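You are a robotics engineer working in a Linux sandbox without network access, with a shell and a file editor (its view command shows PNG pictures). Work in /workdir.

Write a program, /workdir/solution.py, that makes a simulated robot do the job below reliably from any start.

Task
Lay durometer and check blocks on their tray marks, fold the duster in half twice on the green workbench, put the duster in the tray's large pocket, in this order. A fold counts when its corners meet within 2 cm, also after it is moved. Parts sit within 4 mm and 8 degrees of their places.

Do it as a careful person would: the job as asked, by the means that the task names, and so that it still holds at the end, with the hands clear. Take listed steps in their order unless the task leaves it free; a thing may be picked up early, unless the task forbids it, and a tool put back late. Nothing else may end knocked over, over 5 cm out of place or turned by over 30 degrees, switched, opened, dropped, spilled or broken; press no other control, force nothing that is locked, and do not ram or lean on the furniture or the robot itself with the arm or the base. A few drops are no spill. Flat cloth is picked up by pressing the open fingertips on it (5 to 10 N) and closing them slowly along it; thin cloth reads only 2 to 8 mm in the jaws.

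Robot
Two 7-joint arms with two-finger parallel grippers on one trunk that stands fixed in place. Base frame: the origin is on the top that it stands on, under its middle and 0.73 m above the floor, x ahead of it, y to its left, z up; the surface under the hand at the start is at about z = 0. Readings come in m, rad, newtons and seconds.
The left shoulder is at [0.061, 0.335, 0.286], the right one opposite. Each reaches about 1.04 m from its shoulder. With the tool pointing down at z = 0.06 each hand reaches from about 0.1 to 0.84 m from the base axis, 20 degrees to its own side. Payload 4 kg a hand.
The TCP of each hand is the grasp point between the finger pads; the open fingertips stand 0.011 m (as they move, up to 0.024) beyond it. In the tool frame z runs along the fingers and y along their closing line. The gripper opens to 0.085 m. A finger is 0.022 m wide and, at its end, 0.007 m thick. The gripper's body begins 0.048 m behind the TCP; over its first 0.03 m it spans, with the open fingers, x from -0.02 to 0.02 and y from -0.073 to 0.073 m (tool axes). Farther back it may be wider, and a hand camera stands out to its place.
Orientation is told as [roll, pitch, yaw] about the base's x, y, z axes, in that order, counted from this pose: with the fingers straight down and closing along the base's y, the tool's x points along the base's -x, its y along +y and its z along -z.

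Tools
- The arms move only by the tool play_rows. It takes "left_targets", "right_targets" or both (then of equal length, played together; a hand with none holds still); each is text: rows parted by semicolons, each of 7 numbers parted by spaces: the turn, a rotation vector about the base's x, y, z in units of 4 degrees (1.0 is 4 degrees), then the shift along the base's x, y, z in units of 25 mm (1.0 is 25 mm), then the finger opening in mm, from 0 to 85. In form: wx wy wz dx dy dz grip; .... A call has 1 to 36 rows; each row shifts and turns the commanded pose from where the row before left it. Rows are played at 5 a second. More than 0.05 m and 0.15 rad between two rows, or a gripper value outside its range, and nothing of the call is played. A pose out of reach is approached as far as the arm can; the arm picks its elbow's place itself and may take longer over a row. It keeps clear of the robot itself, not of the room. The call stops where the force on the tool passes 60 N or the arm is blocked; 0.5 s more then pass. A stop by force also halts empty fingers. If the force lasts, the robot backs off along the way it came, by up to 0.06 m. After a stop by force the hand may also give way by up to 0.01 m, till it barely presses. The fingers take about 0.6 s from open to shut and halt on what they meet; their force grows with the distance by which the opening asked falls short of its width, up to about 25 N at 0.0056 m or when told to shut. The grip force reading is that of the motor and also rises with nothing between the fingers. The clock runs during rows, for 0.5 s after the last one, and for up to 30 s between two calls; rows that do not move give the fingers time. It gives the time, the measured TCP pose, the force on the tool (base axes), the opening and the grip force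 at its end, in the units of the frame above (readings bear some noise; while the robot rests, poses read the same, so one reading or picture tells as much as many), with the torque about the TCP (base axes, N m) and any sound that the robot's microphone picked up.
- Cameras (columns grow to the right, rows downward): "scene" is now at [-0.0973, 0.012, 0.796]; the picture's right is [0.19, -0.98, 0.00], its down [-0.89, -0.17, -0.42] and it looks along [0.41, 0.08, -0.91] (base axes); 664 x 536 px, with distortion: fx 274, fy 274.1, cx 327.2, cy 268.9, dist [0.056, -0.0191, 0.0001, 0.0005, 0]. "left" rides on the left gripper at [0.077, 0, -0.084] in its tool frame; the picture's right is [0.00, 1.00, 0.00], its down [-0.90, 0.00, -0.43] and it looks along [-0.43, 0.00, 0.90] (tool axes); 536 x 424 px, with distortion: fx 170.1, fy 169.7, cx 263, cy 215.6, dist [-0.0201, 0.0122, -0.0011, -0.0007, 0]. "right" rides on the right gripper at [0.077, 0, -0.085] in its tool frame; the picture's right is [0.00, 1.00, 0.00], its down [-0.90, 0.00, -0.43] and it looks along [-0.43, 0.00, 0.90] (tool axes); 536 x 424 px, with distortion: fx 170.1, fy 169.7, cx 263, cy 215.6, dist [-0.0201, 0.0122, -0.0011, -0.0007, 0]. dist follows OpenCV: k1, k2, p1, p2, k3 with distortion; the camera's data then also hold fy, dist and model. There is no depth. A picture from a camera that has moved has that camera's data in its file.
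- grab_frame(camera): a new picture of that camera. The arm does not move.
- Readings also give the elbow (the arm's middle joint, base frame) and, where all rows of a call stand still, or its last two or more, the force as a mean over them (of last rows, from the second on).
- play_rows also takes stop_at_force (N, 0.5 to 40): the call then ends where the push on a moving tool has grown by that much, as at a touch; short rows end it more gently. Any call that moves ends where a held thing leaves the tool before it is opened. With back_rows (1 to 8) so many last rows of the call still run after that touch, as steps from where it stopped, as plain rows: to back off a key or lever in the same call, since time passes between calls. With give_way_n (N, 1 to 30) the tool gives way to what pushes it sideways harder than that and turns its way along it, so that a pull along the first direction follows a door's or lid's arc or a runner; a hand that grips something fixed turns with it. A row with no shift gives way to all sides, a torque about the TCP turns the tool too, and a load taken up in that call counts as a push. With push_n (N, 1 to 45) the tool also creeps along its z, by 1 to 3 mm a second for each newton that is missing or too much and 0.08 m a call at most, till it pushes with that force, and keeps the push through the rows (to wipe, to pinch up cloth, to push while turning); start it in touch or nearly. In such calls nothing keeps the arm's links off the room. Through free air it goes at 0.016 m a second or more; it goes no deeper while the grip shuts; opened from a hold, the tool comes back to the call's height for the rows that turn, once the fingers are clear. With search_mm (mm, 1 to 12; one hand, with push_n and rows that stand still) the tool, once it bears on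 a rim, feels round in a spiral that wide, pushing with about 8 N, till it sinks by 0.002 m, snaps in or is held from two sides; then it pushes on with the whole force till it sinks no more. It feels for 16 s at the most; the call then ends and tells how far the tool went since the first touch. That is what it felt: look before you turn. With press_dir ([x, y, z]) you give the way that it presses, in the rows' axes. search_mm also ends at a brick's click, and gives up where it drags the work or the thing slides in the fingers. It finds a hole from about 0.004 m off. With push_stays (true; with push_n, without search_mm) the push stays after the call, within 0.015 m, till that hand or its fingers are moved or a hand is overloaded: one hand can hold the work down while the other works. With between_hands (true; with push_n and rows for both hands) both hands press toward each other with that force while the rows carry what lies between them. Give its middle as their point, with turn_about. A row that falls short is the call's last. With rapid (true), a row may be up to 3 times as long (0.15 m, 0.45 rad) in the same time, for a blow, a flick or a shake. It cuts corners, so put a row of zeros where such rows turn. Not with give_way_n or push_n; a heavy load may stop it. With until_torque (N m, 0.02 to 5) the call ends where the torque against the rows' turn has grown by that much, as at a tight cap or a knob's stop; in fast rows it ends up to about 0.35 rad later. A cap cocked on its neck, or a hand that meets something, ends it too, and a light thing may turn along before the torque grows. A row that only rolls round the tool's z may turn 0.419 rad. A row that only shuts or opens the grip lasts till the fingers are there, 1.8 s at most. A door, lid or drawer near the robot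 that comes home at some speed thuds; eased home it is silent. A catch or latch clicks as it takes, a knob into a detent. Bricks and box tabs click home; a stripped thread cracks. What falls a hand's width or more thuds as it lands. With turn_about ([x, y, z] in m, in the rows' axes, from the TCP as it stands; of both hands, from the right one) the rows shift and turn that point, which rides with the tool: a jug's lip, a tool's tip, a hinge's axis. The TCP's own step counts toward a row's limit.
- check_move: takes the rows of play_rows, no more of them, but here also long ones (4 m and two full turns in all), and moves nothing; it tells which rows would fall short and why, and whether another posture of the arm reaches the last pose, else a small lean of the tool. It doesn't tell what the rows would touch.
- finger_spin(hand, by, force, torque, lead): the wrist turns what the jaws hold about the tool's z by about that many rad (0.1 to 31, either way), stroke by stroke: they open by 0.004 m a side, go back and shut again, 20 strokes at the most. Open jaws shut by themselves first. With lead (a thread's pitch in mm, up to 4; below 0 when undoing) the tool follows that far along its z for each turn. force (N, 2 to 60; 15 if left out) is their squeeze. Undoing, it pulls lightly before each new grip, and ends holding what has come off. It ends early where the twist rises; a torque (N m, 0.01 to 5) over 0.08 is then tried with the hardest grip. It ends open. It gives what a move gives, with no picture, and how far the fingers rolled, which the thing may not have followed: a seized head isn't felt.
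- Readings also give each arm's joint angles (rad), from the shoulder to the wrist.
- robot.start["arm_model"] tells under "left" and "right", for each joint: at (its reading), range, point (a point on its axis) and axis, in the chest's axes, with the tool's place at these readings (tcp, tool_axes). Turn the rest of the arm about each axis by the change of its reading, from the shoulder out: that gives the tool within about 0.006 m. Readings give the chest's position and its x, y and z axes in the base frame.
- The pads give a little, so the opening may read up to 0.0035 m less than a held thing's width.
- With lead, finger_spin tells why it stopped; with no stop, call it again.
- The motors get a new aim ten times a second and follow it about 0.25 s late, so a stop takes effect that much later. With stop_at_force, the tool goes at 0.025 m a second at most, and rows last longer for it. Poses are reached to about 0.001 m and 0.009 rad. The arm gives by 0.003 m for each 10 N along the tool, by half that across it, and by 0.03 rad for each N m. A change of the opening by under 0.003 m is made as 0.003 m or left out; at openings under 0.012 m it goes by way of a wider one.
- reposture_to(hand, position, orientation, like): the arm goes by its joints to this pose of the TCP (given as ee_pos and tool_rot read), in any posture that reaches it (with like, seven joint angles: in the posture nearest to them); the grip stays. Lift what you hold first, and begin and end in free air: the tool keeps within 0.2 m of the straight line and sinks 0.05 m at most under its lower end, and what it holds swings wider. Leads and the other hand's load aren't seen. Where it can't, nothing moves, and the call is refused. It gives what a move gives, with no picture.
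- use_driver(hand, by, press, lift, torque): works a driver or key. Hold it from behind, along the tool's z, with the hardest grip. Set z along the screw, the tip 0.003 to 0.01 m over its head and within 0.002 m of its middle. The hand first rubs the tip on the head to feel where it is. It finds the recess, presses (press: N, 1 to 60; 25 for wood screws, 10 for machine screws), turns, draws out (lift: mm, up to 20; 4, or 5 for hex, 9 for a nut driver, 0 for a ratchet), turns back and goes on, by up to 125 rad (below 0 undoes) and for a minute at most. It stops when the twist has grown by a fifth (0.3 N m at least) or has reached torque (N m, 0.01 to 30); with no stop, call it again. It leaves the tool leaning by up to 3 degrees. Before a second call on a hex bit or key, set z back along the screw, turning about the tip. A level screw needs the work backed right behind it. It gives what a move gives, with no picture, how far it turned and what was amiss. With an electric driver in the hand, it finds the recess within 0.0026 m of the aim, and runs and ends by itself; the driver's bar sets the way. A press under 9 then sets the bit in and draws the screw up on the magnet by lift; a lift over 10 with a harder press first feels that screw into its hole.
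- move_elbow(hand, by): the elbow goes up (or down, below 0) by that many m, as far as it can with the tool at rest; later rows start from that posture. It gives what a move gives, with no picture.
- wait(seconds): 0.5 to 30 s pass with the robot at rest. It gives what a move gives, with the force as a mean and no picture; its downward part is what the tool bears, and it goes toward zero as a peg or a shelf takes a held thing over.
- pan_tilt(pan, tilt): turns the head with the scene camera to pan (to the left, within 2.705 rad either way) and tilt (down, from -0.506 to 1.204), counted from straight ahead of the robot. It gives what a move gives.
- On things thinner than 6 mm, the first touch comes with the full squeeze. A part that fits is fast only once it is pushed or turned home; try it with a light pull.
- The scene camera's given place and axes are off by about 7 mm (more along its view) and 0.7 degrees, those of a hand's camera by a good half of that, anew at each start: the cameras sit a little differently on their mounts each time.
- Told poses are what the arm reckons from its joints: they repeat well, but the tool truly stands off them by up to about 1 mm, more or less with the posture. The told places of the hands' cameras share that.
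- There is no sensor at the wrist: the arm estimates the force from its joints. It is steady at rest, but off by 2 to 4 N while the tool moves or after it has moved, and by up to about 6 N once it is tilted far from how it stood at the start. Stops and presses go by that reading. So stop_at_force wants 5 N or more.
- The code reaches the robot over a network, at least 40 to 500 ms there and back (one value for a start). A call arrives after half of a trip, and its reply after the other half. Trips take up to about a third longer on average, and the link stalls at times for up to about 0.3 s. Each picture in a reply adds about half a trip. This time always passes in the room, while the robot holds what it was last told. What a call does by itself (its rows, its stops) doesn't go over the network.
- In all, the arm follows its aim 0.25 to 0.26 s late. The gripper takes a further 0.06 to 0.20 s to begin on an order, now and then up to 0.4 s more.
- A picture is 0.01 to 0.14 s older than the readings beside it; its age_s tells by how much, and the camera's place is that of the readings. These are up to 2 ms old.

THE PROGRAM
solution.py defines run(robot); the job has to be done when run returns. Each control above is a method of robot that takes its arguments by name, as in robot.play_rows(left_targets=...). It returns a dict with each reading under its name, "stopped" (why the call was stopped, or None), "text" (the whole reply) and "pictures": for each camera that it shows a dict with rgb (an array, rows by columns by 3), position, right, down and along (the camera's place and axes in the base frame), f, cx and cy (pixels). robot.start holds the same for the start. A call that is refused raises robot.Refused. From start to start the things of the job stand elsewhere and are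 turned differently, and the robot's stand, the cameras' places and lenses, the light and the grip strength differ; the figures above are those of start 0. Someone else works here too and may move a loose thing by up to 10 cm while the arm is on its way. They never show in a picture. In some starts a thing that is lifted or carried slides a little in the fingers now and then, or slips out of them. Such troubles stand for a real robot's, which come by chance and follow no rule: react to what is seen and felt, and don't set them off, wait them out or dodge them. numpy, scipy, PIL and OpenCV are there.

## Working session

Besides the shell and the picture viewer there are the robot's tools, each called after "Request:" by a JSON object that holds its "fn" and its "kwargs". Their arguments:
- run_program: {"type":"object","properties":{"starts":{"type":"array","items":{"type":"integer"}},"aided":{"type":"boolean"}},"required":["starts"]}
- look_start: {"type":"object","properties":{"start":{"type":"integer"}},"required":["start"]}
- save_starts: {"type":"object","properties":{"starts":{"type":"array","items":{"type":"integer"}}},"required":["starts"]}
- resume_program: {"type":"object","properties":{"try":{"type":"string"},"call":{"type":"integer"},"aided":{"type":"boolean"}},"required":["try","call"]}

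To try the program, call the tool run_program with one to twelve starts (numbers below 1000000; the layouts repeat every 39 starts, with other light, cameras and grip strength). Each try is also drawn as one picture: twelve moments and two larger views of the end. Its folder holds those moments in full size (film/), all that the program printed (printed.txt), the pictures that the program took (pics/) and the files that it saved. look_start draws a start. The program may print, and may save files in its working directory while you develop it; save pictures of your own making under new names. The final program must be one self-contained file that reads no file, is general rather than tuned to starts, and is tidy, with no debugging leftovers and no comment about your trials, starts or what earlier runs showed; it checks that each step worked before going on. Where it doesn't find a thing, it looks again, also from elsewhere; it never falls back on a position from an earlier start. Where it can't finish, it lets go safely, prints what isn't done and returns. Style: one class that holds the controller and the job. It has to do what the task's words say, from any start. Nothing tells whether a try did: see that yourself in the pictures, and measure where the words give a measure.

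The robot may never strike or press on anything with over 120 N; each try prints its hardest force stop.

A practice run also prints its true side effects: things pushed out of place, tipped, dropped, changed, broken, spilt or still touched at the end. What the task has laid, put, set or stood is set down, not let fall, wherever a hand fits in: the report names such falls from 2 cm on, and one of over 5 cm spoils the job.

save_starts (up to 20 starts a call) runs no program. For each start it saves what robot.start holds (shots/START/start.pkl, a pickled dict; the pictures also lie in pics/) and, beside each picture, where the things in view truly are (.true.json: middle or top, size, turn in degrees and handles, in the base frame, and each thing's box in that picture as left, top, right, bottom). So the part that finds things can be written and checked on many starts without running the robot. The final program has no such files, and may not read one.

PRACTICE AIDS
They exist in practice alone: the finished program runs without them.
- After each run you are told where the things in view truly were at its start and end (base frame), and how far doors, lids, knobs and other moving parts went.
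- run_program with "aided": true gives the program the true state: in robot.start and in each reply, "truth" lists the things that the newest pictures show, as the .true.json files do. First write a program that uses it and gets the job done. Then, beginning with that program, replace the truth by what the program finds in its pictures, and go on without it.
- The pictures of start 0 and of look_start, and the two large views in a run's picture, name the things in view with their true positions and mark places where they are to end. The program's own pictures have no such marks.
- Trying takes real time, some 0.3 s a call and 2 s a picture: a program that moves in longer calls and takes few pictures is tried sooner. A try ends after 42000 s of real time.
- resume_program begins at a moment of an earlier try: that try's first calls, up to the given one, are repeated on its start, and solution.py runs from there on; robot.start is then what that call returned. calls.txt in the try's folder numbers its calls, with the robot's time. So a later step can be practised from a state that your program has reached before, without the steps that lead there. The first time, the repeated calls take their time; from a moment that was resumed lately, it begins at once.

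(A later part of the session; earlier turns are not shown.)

```bash
cd /workdir; cat src/f_cloth.py src/g_unfold.py
```

```text
    # ----------------------------------------------------- seeing the duster

    def outlines(self, view, near, reach, step):
        """The points along the edge of each piece of the duster that shows on the bench, in order; the largest piece first."""
        plan = plan_view(view, near, reach, 0.001, step)
        tray = np.vstack([self.tray_outline(), along_ray(view, self.tray_outline(), RIM, 0.0)])
        cloth = (plan.rgb[..., 1] < 0.78 * plan.rgb[..., 0]) & (plan.rgb[..., 0] > 0.12) & plan.seen
        cloth &= (outside(plan.grid, tray) > 4 * step) & (outside(plan.grid, self.bench) < 0.1)
        orange = coloured(plan, "orange")
        edges = [contour(plan, patch) for patch in patches(plan, opened(plan, cloth, step), 0.001) if orange[patch].mean() > 0.5]
        if not edges:
            raise Setback("it is not in sight")
        return edges

    def outline(self, view, near, reach, step):
        return self.outlines(view, near, reach, step)[0]

    def outline_in_tray(self, view):
        """The outline of the duster where it lies on the tray's wood, which is less pure in colour. None if it doesn't."""
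        plan = plan_view(view, self.in_tray(POCKET), 0.2, 0.015, 0.0015)
        red, green, blue = np.moveaxis(cv2.blur(plan.rgb, (3, 3)), -1, 0)
        cloth = opened(plan, (blue < 0.32 * red) & (green < 0.78 * red) & (red > 0.5), 0.003)
        for patch in patches(plan, opened(plan, closed(plan, cloth, 0.006), 0.009), 0.004):
            if outside(plan.grid[patch], self.pocket_outline()).min() < -0.06:
                return contour(plan, patch)
        return None

    def whole_outline(self):
        return self.outline(self.look("scene"), (0.35, self.bench[:, 1].mean()), (0.36, 0.62), 0.003)

    def sheet(self, near, height=0.29):
        """The duster as the right hand sees it from above."""
        for _ in range(3):
            edge = self.outline(self.look_at("right", near, height, PI, 0.057), near, 0.32, 0.0015)
            middle = (edge.min(0) + edge.max(0)) / 2
            if distance(middle, near) < 0.04:
                break
            near = middle
        return sheet_of(edge)

    def locate(self):
        self.travel(self.parking(*HANDS))
        edge = self.outline_in_tray(self.look("scene"))
        if edge is not None:
            self.fetch(edge)
        return self.sheet(self.whole_outline().mean(0))

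    def corner_yaw(self, hand, corner):
        return self.yaw_for(hand, corner.tip, heading(corner.inward) + (PI if hand == "right" else -PI) / 2, 2 * PI)

    def examine(self, guesses):
        """Looks at a corner from right above it with each of the hands."""
        corners = {}
        for _ in range(3):
            self.travel({hand: self.viewpoint(hand, guess.tip, 0.1, self.corner_yaw(hand, guess)) for hand, guess in guesses.items()})
            for hand, guess in guesses.items():
                corner = corner_of(self.outline(self.look(hand), guess.tip, 0.15, 0.001), guess.tip, guess.inward)
                if corner is None:
                    raise Setback("its corner is not where it was expected")
                corners[hand] = corner if corner.inward @ guess.inward > 0.85 else corner._replace(inward=guess.inward)
            guesses = {hand: corners[hand] for hand, guess in guesses.items() if distance(corners[hand].tip, guess.tip) > 0.035}
            if not guesses:
                return corners
        raise Setback("it does not lie still")

    # --------------------------------------------------- fingers on the cloth

    def jaws(self, hand, pinch, opening, height):
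        """The waypoint with the fingertips at this height and the inner finger on its anchor. Wide jaws stay level."""
        axis = normal(towards(pinch.yaw)) if pinch.opening > AJAR else None
        tilt = self.lean(hand, at(pinch.anchor + pinch.outward * pinch.opening / 4000, 0.02), axis)
        axes = attitude(pinch.yaw, tilt)
        height += self.support(pinch.anchor) + np.abs(axes[2, :2]) @ (FINGERTIP + (0.0, opening / 2000))
        tips = at(pinch.anchor + pinch.outward * opening / 2000, height)
        return way(tips - axes[:, 2] * tip_depth(opening), pinch.yaw, opening, tilt)

    def press(self, pinches, above, start=None):
        """Sets the fingertips on the cloth, and tells the heights to aim at for a steady pressure."""
        self.move({hand: [self.jaws(hand, pinch, pinch.opening if start is None else start, height) for height in (above, min(above, 0.01), -0.001)]
                   for hand, pinch in pinches.items()}, step=[0.045, 0.03, 0.006], hold=1)
        if self.state["stopped"] or any(distance(self.position(hand), self.aim[hand]) > 0.008 for hand in pinches):
            raise Setback("the fingers did not get onto it")
        return {hand: self.position(hand)[2] - self.aim[hand][2] - 0.004 for hand in pinches}

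    def gather(self, pinches, heights):
        """Closes the pressing fingers, so that a pleat rises between them."""
        self.move({hand: [self.jaws(hand, pinch, opening, heights[hand]) for opening in np.linspace(pinch.opening, 14, 8)]
                   + [self.jaws(hand, pinch, 0, heights[hand] + 0.001)] for hand, pinch in pinches.items()}, pressing=True, hold=2)

    def has_cloth(self, hand):
        return self.grip[hand] == 0 and self.width(hand) > 0.0007

    def check_cloth(self, *hands):
        if not all(self.has_cloth(hand) for hand in hands):
            raise Setback("it is not in the fingers")

    def take_corners(self, guesses, doubled=False):
        """Pinches a corner with each of the hands. It does so again where the hold is thin, or is of both layers of a doubled duster."""
        styles = dict.fromkeys(guesses, (0.056, NIP))
        for last in (False, True):
            pinches = {hand: Pinch(corner.tip + styles[hand][0] * corner.inward, -corner.inward, self.corner_yaw(hand, corner), styles[hand][1])
                       for hand, corner in self.examine({hand: guesses[hand] for hand in styles}).items()}
            self.gather(pinches, self.press(pinches, 0.04))
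            styles = {hand: (0.064, NIP) for hand in pinches if self.width(hand) < 0.0013}
            styles.update({hand: (0.059, TOP) for hand in pinches if doubled and self.width(hand) > 0.0023})
            if last or not styles:
                break
            self.spread({hand: pinches[hand] for hand in styles})
        self.check_cloth(*guesses)

    def spread(self, pinches):
        """Opens the fingers while they press on the cloth, which smooths the pleat between them, and lifts them."""
        heights = self.press(pinches, 0.002, 0.0)
        count = round(max(pinch.opening for pinch in pinches.values()) / 6)
        self.move({hand: [self.jaws(hand, pinch, opening, heights[hand]) for opening in np.linspace(14, pinch.opening, count)]
                   for hand, pinch in pinches.items()}, pressing=True, hold=2)
        for _ in range(2):
            if self.move({hand: [self.jaws(hand, pinch, pinch.opening, height) for height in (0.012, 0.06)] for hand, pinch in pinches.items()}):
                break

    def unhand(self, *hands, opening=22.0):
        """Opens the fingers where they are and lifts them off."""
        poses = {hand: self.pose(hand) for hand in hands}
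        self.move({hand: [way(grip=opening)] + [way(pose[:3] + rise * UP, tilt=pose[4:]) for rise in (0.003, 0.015, 0.07)]
                   for hand, pose in poses.items()}, step=0.03)

    def fingertips(self, hand):
        pose = self.pose(hand)
        return pose[:3] + attitude(pose[3], pose[4:])[:, 2] * tip_depth(1000 * self.width(hand))

    def held(self, points, height, yaws=None):
        """Waypoints for hands that hold the cloth, with the fingertips over these points."""
        goals = {}
        for hand, point in points.items():
            tilt = self.lean(hand, at(point, height + tip_depth(0)))
            goals[hand] = way(at(point, height) - attitude(0.0, tilt)[:, 2] * tip_depth(0), yaws and yaws[hand], None, tilt)
        return goals

    def convey(self, *stations, step=0.035, hold=0):
        """Takes the cloth through the stations, and checks that it is still held."""
        self.move({hand: [station[hand] for station in stations] for hand in stations[0]}, step=step, hold=hold)
        if self.state["stopped"]:
            raise Setback("the hands were stopped")
        self.check_cloth(*stations[0])

    def abreast(self, x, y, span):
        return {"left": np.array([x, y + span / 2]), "right": np.array([x, y - span / 2])}

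    def span(self):
        return distance(self.fingertips("left"), self.fingertips("right"))

    def tauten(self, most):
        """Draws the hands apart until the cloth between them is taut, and tells at what distance it just hangs slack."""
        apart = at(unit((self.position("left") - self.position("right"))[:2]), 0.0) * (most - self.span()) / 2
        self.move({hand: way(self.position(hand) + sense * apart, tilt=self.pose(hand)[4:]) for hand, sense in zip(HANDS, (1, -1))},
                  step=0.0025, stop_at_force=6)
        self.check_cloth(*HANDS)
        return self.span() - 0.006

    def hang(self, y, span, height, yaws=None):
        """Lifts the duster clear of the bench, with the hands side by side."""
        self.convey(self.held({hand: self.fingertips(hand)[:2] for hand in HANDS}, 0.06), self.held(self.abreast(0.42, y, span), height, yaws))

    def over_edge(self, y, span, length):
        """Stations that draw the hanging duster in over the bench's far edge, so that no corner tucks itself under."""
        return [self.held(self.abreast(self.far_edge + ahead, y, span), height)
                for ahead, height in ((0.05, length + 0.05), (0.05, 0.8 * length - 0.01), (-0.07, 0.55 * length))]

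    def put_down(self):
        """Lays whatever the hands still hold of the duster on the bench, and frees them."""
        holders = [hand for hand in HANDS if self.has_cloth(hand)]
        idle = [hand for hand in HANDS if hand not in holders]
        if idle:
            self.unhand(*idle, opening=50.0)
            self.travel(self.parking(*idle))
        if holders:
            points = self.abreast(0.32, self.workplace(), min(self.span() - 0.02, 0.24) if len(holders) == 2 else 0.0)
            points = {hand: points[hand] for hand in holders}
            height = max(self.fingertips(hand)[2] for hand in holders)
            stations = [self.held({hand: point + (ahead, 0.0) for hand, point in points.items()}, z) for ahead, z in ((0.08, max(height, 0.1)), (0.0, 0.02))]
            self.move({hand: [station[hand] for station in stations] for hand in holders}, step=0.035)
            self.unhand(*holders, opening=50.0)

    # ------------------------------------------------------------- unfolding

    def tray_side(self):
        return self.tray_outline()[:, 1].min()

    def workplace(self):
        """The line beside the tray along which the duster is spread and folded."""
        return min(self.tray_side() - 0.205, -0.03)

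    def bother(self, hand, spot):
        """How hard it is for the hand to pinch here; from 1 on it can't."""
        return (30 * self.strain(hand, at(spot, 0.02), LEVEL) + (distance(spot, POSTS[0]) < 0.16) + (spot[0] > self.far_edge - 0.035)
                + (outside(spot, self.tray_outline()) < 0.045))

    def fetch(self, edge):
        """Lifts the duster out of the tray's pocket and lays it on the bench."""
        spots = (edge + edge.mean(0)) / 2
        spot = spots[distance(spots, self.in_tray(POCKET)).argmin()]
        pinches = {"left": Pinch(spot, LEVEL, self.yaw_for("left", spot, PI), PLEAT)}
        self.travel({"left": self.jaws("left", pinches["left"], PLEAT, 0.1)})
        self.gather(pinches, self.press(pinches, 0.07))
        self.convey(self.held({"left": spot}, 0.3))
        self.put_down()
        self.travel(self.parking("left"))

    def trail(self, edge, liking):
        """The right hand lifts the heap by the point of its edge that is liked best and drags it out. Gives the corner that trails."""
        inwards = np.array([unit(edge.mean(0) - point) for point in edge])
        spots = edge + 0.025 * inwards
        best = np.argmax([like - self.bother("right", spot) for like, spot in zip(liking, spots)])
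        pinches = {"right": Pinch(spots[best], LEVEL, self.yaw_for("right", spots[best], heading(inwards[best]) + PI / 2), NIP)}
        self.travel({"right": self.jaws("right", pinches["right"], NIP, 0.1), **self.parking("left")})
        self.gather(pinches, self.press(pinches, 0.07))
        start = np.array([0.36, min(self.tray_side() + 0.02, 0.12)])
        end = np.array([0.36, max(start[1] - 0.5, -0.42)])
        yaw = {"right": self.yaw_for("right", start, PI, 2 * PI)}
        self.convey(self.held({"right": spots[best]}, 0.12), self.held({"right": start}, 0.46, yaw), hold=3)
        self.convey(self.held({"right": (start + end) / 2}, 0.25), self.held({"right": end}, 0.02))
        edge = self.whole_outline()
        tip = edge[distance(edge, end).argmax()]
        return Corner(tip, unit(end - tip), 0.0, 0.0)

    def draw_out(self, edge):
        """Drags the heap out, if need be again by its end, until it is long enough for two hands."""
        liking = distance(edge, edge.mean(0))
        for _ in range(3):
            end = self.trail(edge, liking)
            if distance(end.tip, self.fingertips("right")) > 0.275:
                return end
            self.unhand("right", opening=50.0)
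            edge = self.sheet(end.tip + 0.1 * end.inward, 0.22).edge
            liking = -distance(edge, end.tip)
        raise Setback("it does not draw out")

    def drape(self, end):
        """The left hand takes the trailing corner too, and both lay the duster out. The right hand takes the corner that trails then."""
        self.take_corners({"left": end})
        left = np.array([min(self.far_edge - 0.3, 0.25), min(self.tray_side() - 0.07, 0.06)])
        self.hang(left[1] - 0.15, self.span() - 0.01, 0.34)
        span = self.tauten(0.43) - 0.004
        lag = min(0.31 - left[0], span / 2)
        line = unit((lag, -math.sqrt(span ** 2 - lag ** 2)))
        self.convey(*self.over_edge(left[1] - span / 2, span, 0.26), self.held({"left": left, "right": left + span * line}, 0.02))
        self.unhand("right", opening=40.0)
        near = left + 0.18 * (line + normal(line))
        self.travel({"right": self.viewpoint("right", near, 0.22, PI, 0.057)})
        edge = self.outline(self.look("right"), near, 0.3, 0.0015)
        apex = edge[(edge @ normal(line) - (distance(edge, left) > SIDE - 0.01)).argmax()]
        if distance(apex, left) < 0.2:
            raise Setback("no other corner shows")
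        self.take_corners({"right": Corner(apex, -normal(line), 0.0, 0.0)}, doubled=span > 0.355)

    def lay_flat(self, span=None):
        """The hands hold two corners of a side. They hang the duster up and lay it down towards the robot."""
        y, near = self.workplace(), min(self.far_edge - 0.32, 0.25)
        self.hang(y, span or 0.2, 0.35, {hand: self.yaw_for(hand, (0.35, y), sense * PI / 4, 2 * PI) for hand, sense in zip(HANDS, (1, -1))})
        span = span or self.tauten(0.256)
        self.convey(*self.over_edge(y, span, SIDE - 0.035), self.held(self.abreast(near + 0.06, y, span), 0.04),
                    self.held(self.abreast(near, y, span), 0.015))
        self.unhand(*HANDS, opening=30.0)
        return self.sheet(np.array([near + SIDE / 2 - 0.035, y]))

    def best_side(self, edge):
        """The two corners by which the duster is best taken next, if any show."""
        options = []
        for first, second, length in straight_sides(edge):
            corners = dict(zip(HANDS, (first, second) if normal(second.tip - first.tip) @ first.inward < 0 else (second, first)))
            cost = 10 * second.blunt + 3 * (SIDE - length)
            for hand, corner in corners.items():
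                twist = abs(self.corner_yaw(hand, corner) - self.easy_yaw(hand, corner.tip))
                cost += 2 * self.bother(hand, corner.tip + 0.04 * corner.inward) + 0.1 * twist + (twist > 2.2)
            options.append((cost + 2 * (corners["left"].tip[1] < corners["right"].tip[1]), corners))
        cost, corners = min(options, key=lambda option: option[0], default=(np.inf, None))
        return corners if cost < 1.4 else None

    def wipe(self, corner, middle):
        """Unrolls a turned-up corner: one hand strokes it outwards while the other holds the duster down."""
        hand, other = HANDS if corner.tip[1] > middle[1] else HANDS[::-1]
        spot, start = middle + 0.06 * corner.inward + (0.0, 0.05 if other == "left" else -0.05), np.clip(2 * corner.blunt + 0.04, 0.11, 0.16)
        pin = Pinch(spot, LEVEL, self.yaw_for(other, spot, PI, 2 * PI), 40.0)
        stroke = Pinch(corner.tip + start * corner.inward, LEVEL, self.yaw_for(hand, corner.tip, heading(corner.inward) + PI / 2), AJAR)
        self.travel({hand: self.jaws(hand, stroke, AJAR, 0.07), other: self.jaws(other, pin, pin.opening, 0.07)})
        heights = self.press({hand: stroke, other: pin}, 0.04)
        path = [self.jaws(hand, stroke._replace(anchor=corner.tip + inside * corner.inward), AJAR, heights[hand] + lift)
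                for inside, lift in [(inside, 0.003) for inside in np.linspace(start, -0.01, 4)] + [(-0.025, 0.06)]]
        self.move({hand: path, other: [self.jaws(other, pin, pin.opening, heights[other] - 0.002)]}, step=0.015, pressing=True)
        self.move({other: self.jaws(other, pin, pin.opening, 0.06)}, step=0.03)

    def smooth(self, sheet):
        """Wipes the blunt corners of a duster that is nearly spread."""
        for most in (0.012, 0.016, 0.016):
            square = full_size(sheet)
            blunt = [corner for corner in square.corners if corner.blunt > most]
            if not blunt or share(sheet.edge) < 0.72:
                break
            for corner in blunt:
                self.wipe(corner, square.middle)
            before, sheet = sheet, self.sheet(square.middle)
            if share(sheet.edge) < share(before.edge) + 0.005:
                break
        return sheet

    def spread_out(self):
        """Gets the duster to lie flat and square, with four pointed corners."""
        sheet, turns = None, 0
        for _ in range(12):
            try:
                sheet = self.smooth(sheet or self.locate())
                square = full_size(sheet)
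                if share(sheet.edge) > 0.88 and abs(sheet.angle) < 0.3 and max(corner.blunt for corner in square.corners) < 0.016:
                    return square
                corners = self.best_side(sheet.edge) if share(sheet.edge) > 0.42 + 0.15 * min(turns, 3) else None
                if corners:
                    self.take_corners(corners, doubled=share(sheet.edge) < 0.6)
                    sheet, turns = self.lay_flat(min(self.span() - 0.003, 0.25) if self.span() > 0.24 else None), turns + 1
                else:
                    self.drape(self.draw_out(sheet.edge))
                    sheet, turns = self.lay_flat(), 0
            except TROUBLES as setback:
                print("duster: %s" % setback)
                self.put_down()
                sheet = None
        raise Setback("the duster is not spread out")
```

```bash
cd /workdir; cat src/h_fold.py src/i_job.py; cat dev/trace.py dev/hooks.py; tail -12 solution.py | head -3
```

```text
    # --------------------------------------------------------------- folding

    def lopsided(self, hand, inward):
        """By how much the duster is longer on the one side of the hand than on the other, to the left of this direction."""
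        tips = self.fingertips(hand)[:2]
        edges = [edge for edge in self.outlines(self.look(hand), tips, 0.22, 0.001) if distance(edge, tips).min() < 0.1]
        along, across = frame(heading(inward)) @ (np.vstack(edges) - tips).T
        rows = [across[np.abs(along - place) < 0.002] for place in np.arange(0.02, 0.056, 0.005)]
        if min(len(row) for row in rows) == 0:
            raise Setback("it is not under the hand")
        return np.median([row.max() + row.min() for row in rows])

    def take_middle(self, pinches, layers):
        """Pinches both ends of a line, such that the duster is equally long on either side of it."""
        line = unit(pinches["right"].anchor - pinches["left"].anchor)
        inwards, biases = {"left": line, "right": -line}, dict.fromkeys(HANDS, 0.0)
        for _ in range(4):
            self.move({hand: self.jaws(hand, pinch, PLEAT, 0.06) for hand, pinch in pinches.items()}, hold=1)
            for hand, pinch in pinches.items():
                shift = self.lopsided(hand, inwards[hand]) / 2 + biases[hand]
                pinches[hand] = pinch._replace(anchor=pinch.anchor + shift * normal(inwards[hand]))
            self.gather(pinches, self.press(pinches, 0.03))
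            offsets = {hand: self.lopsided(hand, inwards[hand]) for hand in HANDS}
            if (all(0.0005 + 0.0008 * layers < self.width(hand) < 0.014 and abs(offsets[hand]) < 0.01 + 0.004 * layers for hand in HANDS)
                    and (layers == 1 or self.width("right") < 0.0065)):
                return
            biases = {hand: np.clip(biases[hand] + offsets[hand] / 6, -0.008, 0.008) for hand in HANDS}
            self.spread(pinches)
        raise Setback("it was not pinched along its middle")

    def checked(self, sheet, size):
        """A folded duster is no larger than its size, and fills it, only if its corners meet."""
        if np.abs(2 * sheet.half - size).max() > 0.022 or max(corner.blunt for corner in sheet.corners) > 0.03:
            raise Setback("its corners do not meet")
        return sheet

    def fold_once(self, sheet):
        """Lifts the duster along its middle so that it doubles, and lays it down towards the robot."""
        across = normal(towards(sheet.angle))
        spots = {hand: sheet.middle + sense * (sheet.half[1] - 0.016) * across for hand, sense in zip(HANDS, (1, -1))}
        turns = {"left": PI / 2, "right": -PI / 2}
        pinches = {hand: Pinch(spots[hand], LEVEL, self.yaw_for(hand, spots[hand], sheet.angle + turns[hand], 2 * PI), PLEAT) for hand in HANDS}
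        self.travel({hand: self.jaws(hand, pinch, PLEAT, 0.06) for hand, pinch in pinches.items()})
        self.take_middle(pinches, 1)
        y, span, crease = self.workplace(), self.span() - 0.002, min(self.far_edge - 0.21, 0.31)
        self.hang(y, span, 0.19, {hand: pinch.yaw - sheet.angle for hand, pinch in pinches.items()})
        self.convey(*self.over_edge(y, span, 0.135), self.held(self.abreast(crease + 0.05, y, span), 0.014))
        self.lay_over({hand: np.array([-1.0, 0.0]) for hand in HANDS})
        return self.checked(self.sheet(np.array([crease + SIDE / 4, y]), 0.2), (SIDE / 2, SIDE))

    def lay_over(self, forwards):
        """Lets go of the pleats, and tips them over with the trailing finger."""
        tips = {hand: self.fingertips(hand)[:2] for hand in forwards}
        height = min(self.fingertips(hand)[2] for hand in forwards)
        yaws = {hand: self.pose(hand)[3] for hand in forwards}
        self.move({hand: [self.jaws(hand, Pinch(tips[hand] + ahead * forward, LEVEL, yaws[hand], 0.0), 30.0, z)
                          for ahead, z in ((0.0, height), (0.035, height - 0.004), (0.055, height - 0.018), (0.055, 0.07))]
                   for hand, forward in forwards.items()}, step=0.015)

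    def fold_again(self, strip):
        """Lifts the strip along its middle so that it doubles, and lays it down towards the tray."""
        along = towards(strip.angle)
        spots = {"left": strip.middle + along * (strip.half[0] - 0.14), "right": strip.middle + along * (strip.half[0] - 0.025)}
        pinches = {hand: Pinch(spots[hand], LEVEL, self.yaw_for(hand, spots[hand], strip.angle + turn, 2 * PI), PLEAT)
                   for hand, turn in zip(HANDS, (0.0, PI))}
        self.travel({hand: self.jaws(hand, pinch._replace(anchor=pinch.anchor + 0.06 * sense * normal(along)), PLEAT, 0.08)
                     for (hand, pinch), sense in zip(pinches.items(), (1, -1))})
        self.take_middle(pinches, 2)
        spots = {hand: self.fingertips(hand)[:2] + 0.001 * along * (hand == "left") for hand in HANDS}

        def station(shift, height):
            return self.held({hand: spot + shift * normal(along) for hand, spot in spots.items()}, height)

        self.convey(station(0.0, 0.05), station(-0.03, 0.12), station(-0.08, 0.17), step=0.03, hold=2)
        self.convey(station(-0.08, 0.15), station(-0.04, 0.12), station(0.09, 0.025), station(0.11, 0.008), step=0.025)
        self.unhand(*HANDS, opening=30.0)
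        return self.checked(self.sheet(strip.middle + 0.035 * normal(along), 0.15), (SIDE / 2, SIDE / 2))

    def stow(self, packet):
        """Takes the folded duster by its last crease and draws it over the tray's rim into the pocket."""
        across = normal(towards(packet.angle))
        crease = packet.middle + across * packet.half[1]
        pinch = Pinch(crease - 0.012 * across, LEVEL, self.yaw_for("left", crease, packet.angle + PI, 2 * PI), 44.0)
        self.travel({"left": self.jaws("left", pinch, pinch.opening, 0.08), **self.parking("right")})
        self.move({"left": [self.jaws("left", pinch, opening, height) for opening, height in ((44.0, 0.04), (44.0, 0.005), (0.0, 0.005))]}, step=0.02, hold=2)
        self.check_cloth("left")
        pocket, rim_side = self.in_tray(POCKET), self.tray_side()
        yaw = {"left": self.yaw_for("left", pocket, PI, 2 * PI)}
        self.convey(self.held({"left": pinch.anchor + 0.01 * across}, 0.03), self.held({"left": (pocket[0], rim_side - 0.01)}, 0.07, yaw),
                    self.held({"left": pocket}, 0.06), self.held({"left": pocket + (0.0, 0.07)}, POCKET_FLOOR + 0.012), step=0.025)
        self.unhand("left", opening=30.0)
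        edge = self.outline_in_tray(self.look_at("left", pocket, 0.2, ahead=0.06))
        if edge is None or outside(edge, self.pocket_outline()).max() > 0.005:
            raise Setback("it does not lie in the pocket")
        self.checked(sheet_of(edge), (SIDE / 2, SIDE / 2))

    # --------------------------------------------------------------- the job

    def put_away(self):
        for _ in range(8):
            sheet = self.spread_out()
            try:
                packet = self.fold_again(self.fold_once(sheet))
                self.find_tray_by_parts()
                self.stow(packet)
                return
            except TROUBLES as setback:
                print("duster: %s" % setback)
                self.put_down()
        raise Setback("its folds did not come out right")

    def run(self):
        steps = [(self.survey, "finding the things"), (self.lay_parts, "laying the parts on their marks"),
                 (self.put_away, "folding the duster and putting it into the pocket")]
        try:
            while steps:
                steps[0][0]()
                steps.pop(0)
        except (*TROUBLES, self.robot.Refused) as setback:
            print("Not done: %s (%s)" % ("; ".join(words for _, words in steps), setback))
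            if any(self.has_cloth(hand) for hand in HANDS) and not self.hold:
                self.put_down()
            self.recover()
        self.travel(self.parking(*HANDS))


def run(robot):
    Job(robot).run()
import traceback, functools
def near_truth(j, name, point):
    T = [t for t in j.state.get('truth', []) if t['name'] == ('dial durometer' if name == 'durometer' else 'check block')]
    return min(T, key=lambda t: distance(t['centre'], point)) if T else None
_look = Job.look
def look(j, camera):
    r = j.robot.grab_frame(camera=camera); j.state['truth'] = r.get('truth', []); _N[0] += 1
    v = j.view(camera, r['pictures'][camera], j.gains[camera])
    pickle.dump(dict(picture=r['pictures'][camera], camera=camera, gain=j.gains[camera], mount=j.mounts[camera].copy(), truth=r.get('truth', []), state={k: v for k, v in j.state.items() if k not in ('pictures', 'arm_model')}), open('look_%03d.pkl' % _N[0], 'wb'))
    return v
Job.look = look
def fmt(x):
    if isinstance(x, Place): return 'P(%.1f %.1f a%.1f z%.0f%s)' % (1000 * x.point[0], 1000 * x.point[1], math.degrees(x.angle), 1000 * x.base, ' TIP%.2f' % x.shape.tipping if x.shape and x.shape.tipping else '')
    if isinstance(x, Corner): return 'C(%.0f %.0f in%.0f a%.0f b%.0f)' % (*(1000 * x.tip), math.degrees(heading(x.inward)), math.degrees(x.angle), 1000 * x.blunt)
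    if isinstance(x, Pinch): return 'Pi(%.0f %.0f y%.2f w%.0f)' % (*(1000 * x.anchor), x.yaw, x.opening)
    if isinstance(x, Sheet): return 'S(%s %s a%.0f b%s E%.2f)' % (mm(x.middle), mm(2 * x.half), math.degrees(x.angle), mm([c.blunt for c in x.corners]), share(x.edge))
    if isinstance(x, dict): return '{' + ' '.join(k[0] + ':' + fmt(v) for k, v in x.items()) + '}'
    if isinstance(x, np.ndarray) and x.size > 8: return 'E%.2f' % share(x) if x.ndim == 2 and x.shape[1] == 2 else '..'
    if isinstance(x, Hold): return 'H(%s %s %.2f %.1f)' % (x.hand[0], x.name[0], x.pitch, x.turn)
    if isinstance(x, View): return 'view%d' % _N[0]
    if isinstance(x, np.ndarray): return str(x.round(3).tolist())
    if isinstance(x, (float, np.floating)): return '%.4f' % x
    if isinstance(x, (tuple, list)): return '[' + ' '.join(fmt(y) for y in x) + ']'
    return str(x)
def trace(name, after=None):
    f = getattr(Job, name)
    @functools.wraps(f)
    def g(j, *a, **k):
        try: r = f(j, *a, **k)
        except TROUBLES as e: log('%.0f' % j.state['t'], name, fmt(a), 'SETBACK', e, '' if isinstance(e, Setback) else traceback.format_exc()); raise
        log('%.0f' % j.state['t'], name, fmt(a), '->', fmt(r), after(j, a, r) if after else '')
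        return r
    setattr(Job, name, g)
def cmp_truth(j, a, r):
    t = r and near_truth(j, a[1], r.point)
    return 'err %s yaw %.1f z %s tilt %s' % ((1000 * (r.point - t['centre'][:2])).round(1), math.degrees(wrap(r.angle - math.radians(t['yaw']))), t['centre'][2], t['tilt']) if t else ''
def held(j, a, r):
    t = near_truth(j, a[1], j.position('left')); p = j.pose('left')
    return 'held rel %s z %.4f yaw %.1f tilt %s' % ((1000 * frame(p[3]) @ (t['centre'][:2] - p[:2])).round(1), t['centre'][2] - p[2], t['yaw'] - math.degrees(wrap(p[3])), t['tilt']) if t else ''
trace('part', cmp_truth); trace('mark', held); trace('calibrate', lambda j, a, r: str(j.mounts[a[0]].round(4)))
trace('pick', lambda j, a, r: 'w %s' % j.width(r[0].hand)); trace('lower', lambda j, a, r: 'touch' if j.state['stopped'] else ''); trace('seated'); trace('lay');

def cloth(j, a=None, r=None):
    d = truth(j, 'duster')
    return 'view%d ' % _N[0] + (' '.join(mm(c) for c in d[0]['own_corners']) + ' open %s top %s' % (d[0]['lies_open'], d[0]['top_z']) if d else '')
def hands(j, a=None, r=None): return ' '.join('%s%s w%.1f F%s' % (h[0], mm(j.position(h)), 1000 * j.width(h), np.round(j.state[h + '_contact_force']).astype(int).tolist()) for h in HANDS)
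trace('gather', hands); trace('spread', hands); trace('tauten', hands)
trace('whole_outline', cloth)
_raise = Job.raise_elbow
def raise_elbow(j, h):
    q = list(j.state[h + '_joint angles']); t = j.state['t']; _raise(j, h)
    if t != j.state['t']: log('reposture', h, q, j.state[h + '_joint angles'], j.state['t'] - t)
Job.raise_elbow = raise_elbow
def guarded(j, f):
    try: f(j)
    except Exception: log(traceback.format_exc()); print(traceback.format_exc()[-200:])
    log('done', j.state['t'], time.time() - _T0)

def gapstr(j):
    d = truth(j, 'duster')
    if not d: return ''
    C = np.array(d[0]['own_corners']); D = [(np.linalg.norm(C[a] - C[b]), a, b) for a in range(4) for b in range(a)]
    return ' gaps ' + ' '.join('%d%d%s' % (a, b, mm(C[a] - C[b])) for n, a, b in D if n < 0.08) + ' max %d' % (1000 * max([n for n, a, b in D if n < 0.08] or [0]))
trace('sheet', lambda j, a, r: cloth(j) + gapstr(j)); trace('examine', cloth); trace('lopsided', lambda j, a, r: cloth(j))
for n in ('trail', 'drape', 'best_side', 'wipe', 'spread_out', 'fold_once', 'fold_again', 'stow', 'put_down', 'fetch', 'hand_over', 'search', 'insert'): trace(n)
trace('find_tray_by_parts', lambda j, a, r: fmt(j.tray) + str([t['centre'] for t in truth(j, 'wooden kit tray')]))
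trace('outline_in_tray', lambda j, a, r: cloth(j) + gapstr(j) + (' ' + fmt(sheet_of(r)) + ' out %.3f' % outside(r, j.pocket_outline()).max() if r is not None else ''))
def peek(j, camera, tag):
    j.look(camera); log('%.0f' % j.state['t'], 'peek', tag, cloth(j), gapstr(j), hands(j))
class Enough(Exception): pass
def limit(j, seconds):
    end = j.state['t'] + seconds; play = j.play
    def limited(rows, **k):
        if j.state['t'] > end: raise Enough()
        return play(rows, **k)
    j.play = limited


# ---- dev hooks
import pickle, time
_LOG = open('log.txt', 'w'); _T0 = time.time(); _N = [0]
def log(*a): print(*a, file=_LOG, flush=True)
def mm(a): return '(' + ' '.join('%d' % round(1000 * v) for v in a) + ')'
def truth(j, name): return [t for t in j.state.get('truth', []) if t['name'] == name]
def snap(j, cam, tag='', quiet=False):
    r = j.robot.grab_frame(camera=cam); j.state.update(r)
    pickle.dump(dict(j.state), open('snap_%03d_%s_%s.pkl' % (_N[0], cam, tag), 'wb')); _N[0] += 1
    d = truth(j, 'duster')
    if d:
        if not quiet: log('snap', _N[0] - 1, tag, ' '.join(mm(c) for c in d[0]['own_corners']), d[0]['lies_open'])
        return np.array(d[0]['own_corners'])
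def show(j, tag, h): log(tag, 't', j.state['t'], h, mm(j.position(h)), 'F', j.state[h + '_contact_force'], 'w', j.width(h), j.state[h + '_grasp_force'])
_move = Job.move
def move(j, paths, **kw):
    ok = _move(j, paths, **kw)
    if not ok and 'stop_at_force' not in kw:
        log('  SHORT t', j.state['t'], j.state['stopped'], [l for l in j.state['text'].split('\n') if 'short' in l or 'reach' in l][:2])
        for h in paths: log('   ', h, 'miss', (j.pose(h) - j.aim[h]).round(3), 'aim', j.aim[h].round(3), j.state[h + '_joint angles'])
    return ok
Job.move = move
    j.survey(); T = truth(j, 'green workbench')[0]; e = T['top'][0] + 0.34; log('edge', j.far_edge, e, 'work', j.workplace())
    for y, span in ((j.workplace(), 0.29), (j.workplace() - 0.06, 0.29), (j.workplace() + 0.03, 0.125)):
        def S(x, z, slant, w=0, roll=0, out=0): return {h: j.sideways(h, np.array([e + x, y + SENSE[h] * (span / 2 + out), z]), slant, w, roll) for h in HANDS}
```

Request:
{"fn": "run_program", "kwargs": {"starts": [3,8], "aided": true}}

```text
start 3: the program ran to its end; ended at 96 s after 48 calls; force stops 0; side effects: none; picture: runs/047_start3/film.png
truly, at the start (base frame, m): dial durometer middle [0.494, -0.393, 0.012], turned -132.0 degrees; check block middle [0.257, -0.625, 0.01], turned -8.0 degrees; check block middle [0.347, -0.488, 0.01], turned 139.0 degrees; check block middle [0.265, -0.446, 0.01], turned 168.0 degrees; duster middle [0.347, -0.229, 0.022], its own corners [[0.438, -0.24, 0.014], [0.325, -0.144, 0.001], [0.362, -0.191, 0.05], [0.364, -0.315, 0.001]], 24% lying open; green workbench top [0.27, -0.117, 0.0], turned 90.0 degrees; tray's large pocket top [0.367, 0.145, 0.008], turned 90.0 degrees; wooden kit tray middle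 [0.41, 0.145, 0.015], turned 90.0 degrees
truly, at the end (base frame, m): dial durometer middle [0.494, -0.393, 0.012], turned -132.0 degrees; check block middle [0.257, -0.625, 0.01], turned -8.0 degrees; check block middle [0.347, -0.488, 0.01], turned 139.0 degrees; check block middle [0.265, -0.446, 0.01], turned 168.0 degrees; duster middle [0.347, -0.229, 0.022], its own corners [[0.438, -0.24, 0.014], [0.325, -0.144, 0.001], [0.362, -0.191, 0.05], [0.364, -0.315, 0.001]], 24% lying open; green workbench top [0.27, -0.117, 0.0], turned 90.0 degrees; tray's large pocket top [0.367, 0.145, 0.008], turned 90.0 degrees; wooden kit tray middle [0.41, 0.145, 0.015], turned 90.0 degrees

start 8: the program ran to its end; ended at 91 s after 48 calls; force stops 0; side effects: hk gauge is still touched; picture: runs/047_start8/film.png
truly, at the start (base frame, m): dial durometer middle [0.414, -0.071, 0.012], turned -19.0 degrees; check block middle [0.142, -0.119, 0.01], turned -116.0 degrees; check block middle [0.343, -0.361, 0.01], turned -8.0 degrees; check block middle [0.326, -0.256, 0.01], turned 65.0 degrees; duster middle [0.306, 0.076, 0.019], its own corners [[0.373, 0.022, 0.011], [0.369, 0.17, 0.022], [0.337, 0.142, 0.01], [0.275, -0.035, 0.001]], 27% lying open; green workbench top [0.17, 0.133, 0.0], turned 90.0 degrees; tray's large pocket top [0.267, 0.395, 0.008], turned 90.0 degrees; wooden kit tray middle [0.31, 0.395, 0.015], turned 90.0 degrees
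truly, at the end (base frame, m): dial durometer middle [0.425, -0.085, 0.012], turned -24.0 degrees; check block middle [0.142, -0.119, 0.01], turned -116.0 degrees; check block middle [0.343, -0.361, 0.01], turned -8.0 degrees; check block middle [0.326, -0.256, 0.01], turned 65.0 degrees; duster middle [0.306, 0.076, 0.019], its own corners [[0.373, 0.022, 0.011], [0.369, 0.17, 0.022], [0.337, 0.142, 0.01], [0.275, -0.035, 0.001]], 27% lying open; green workbench top [0.17, 0.133, 0.0], turned 90.0 degrees; tray's large pocket top [0.267, 0.395, 0.008], turned 90.0 degrees; wooden kit tray middle [0.31, 0.395, 0.015], turned 90.0 degrees
```

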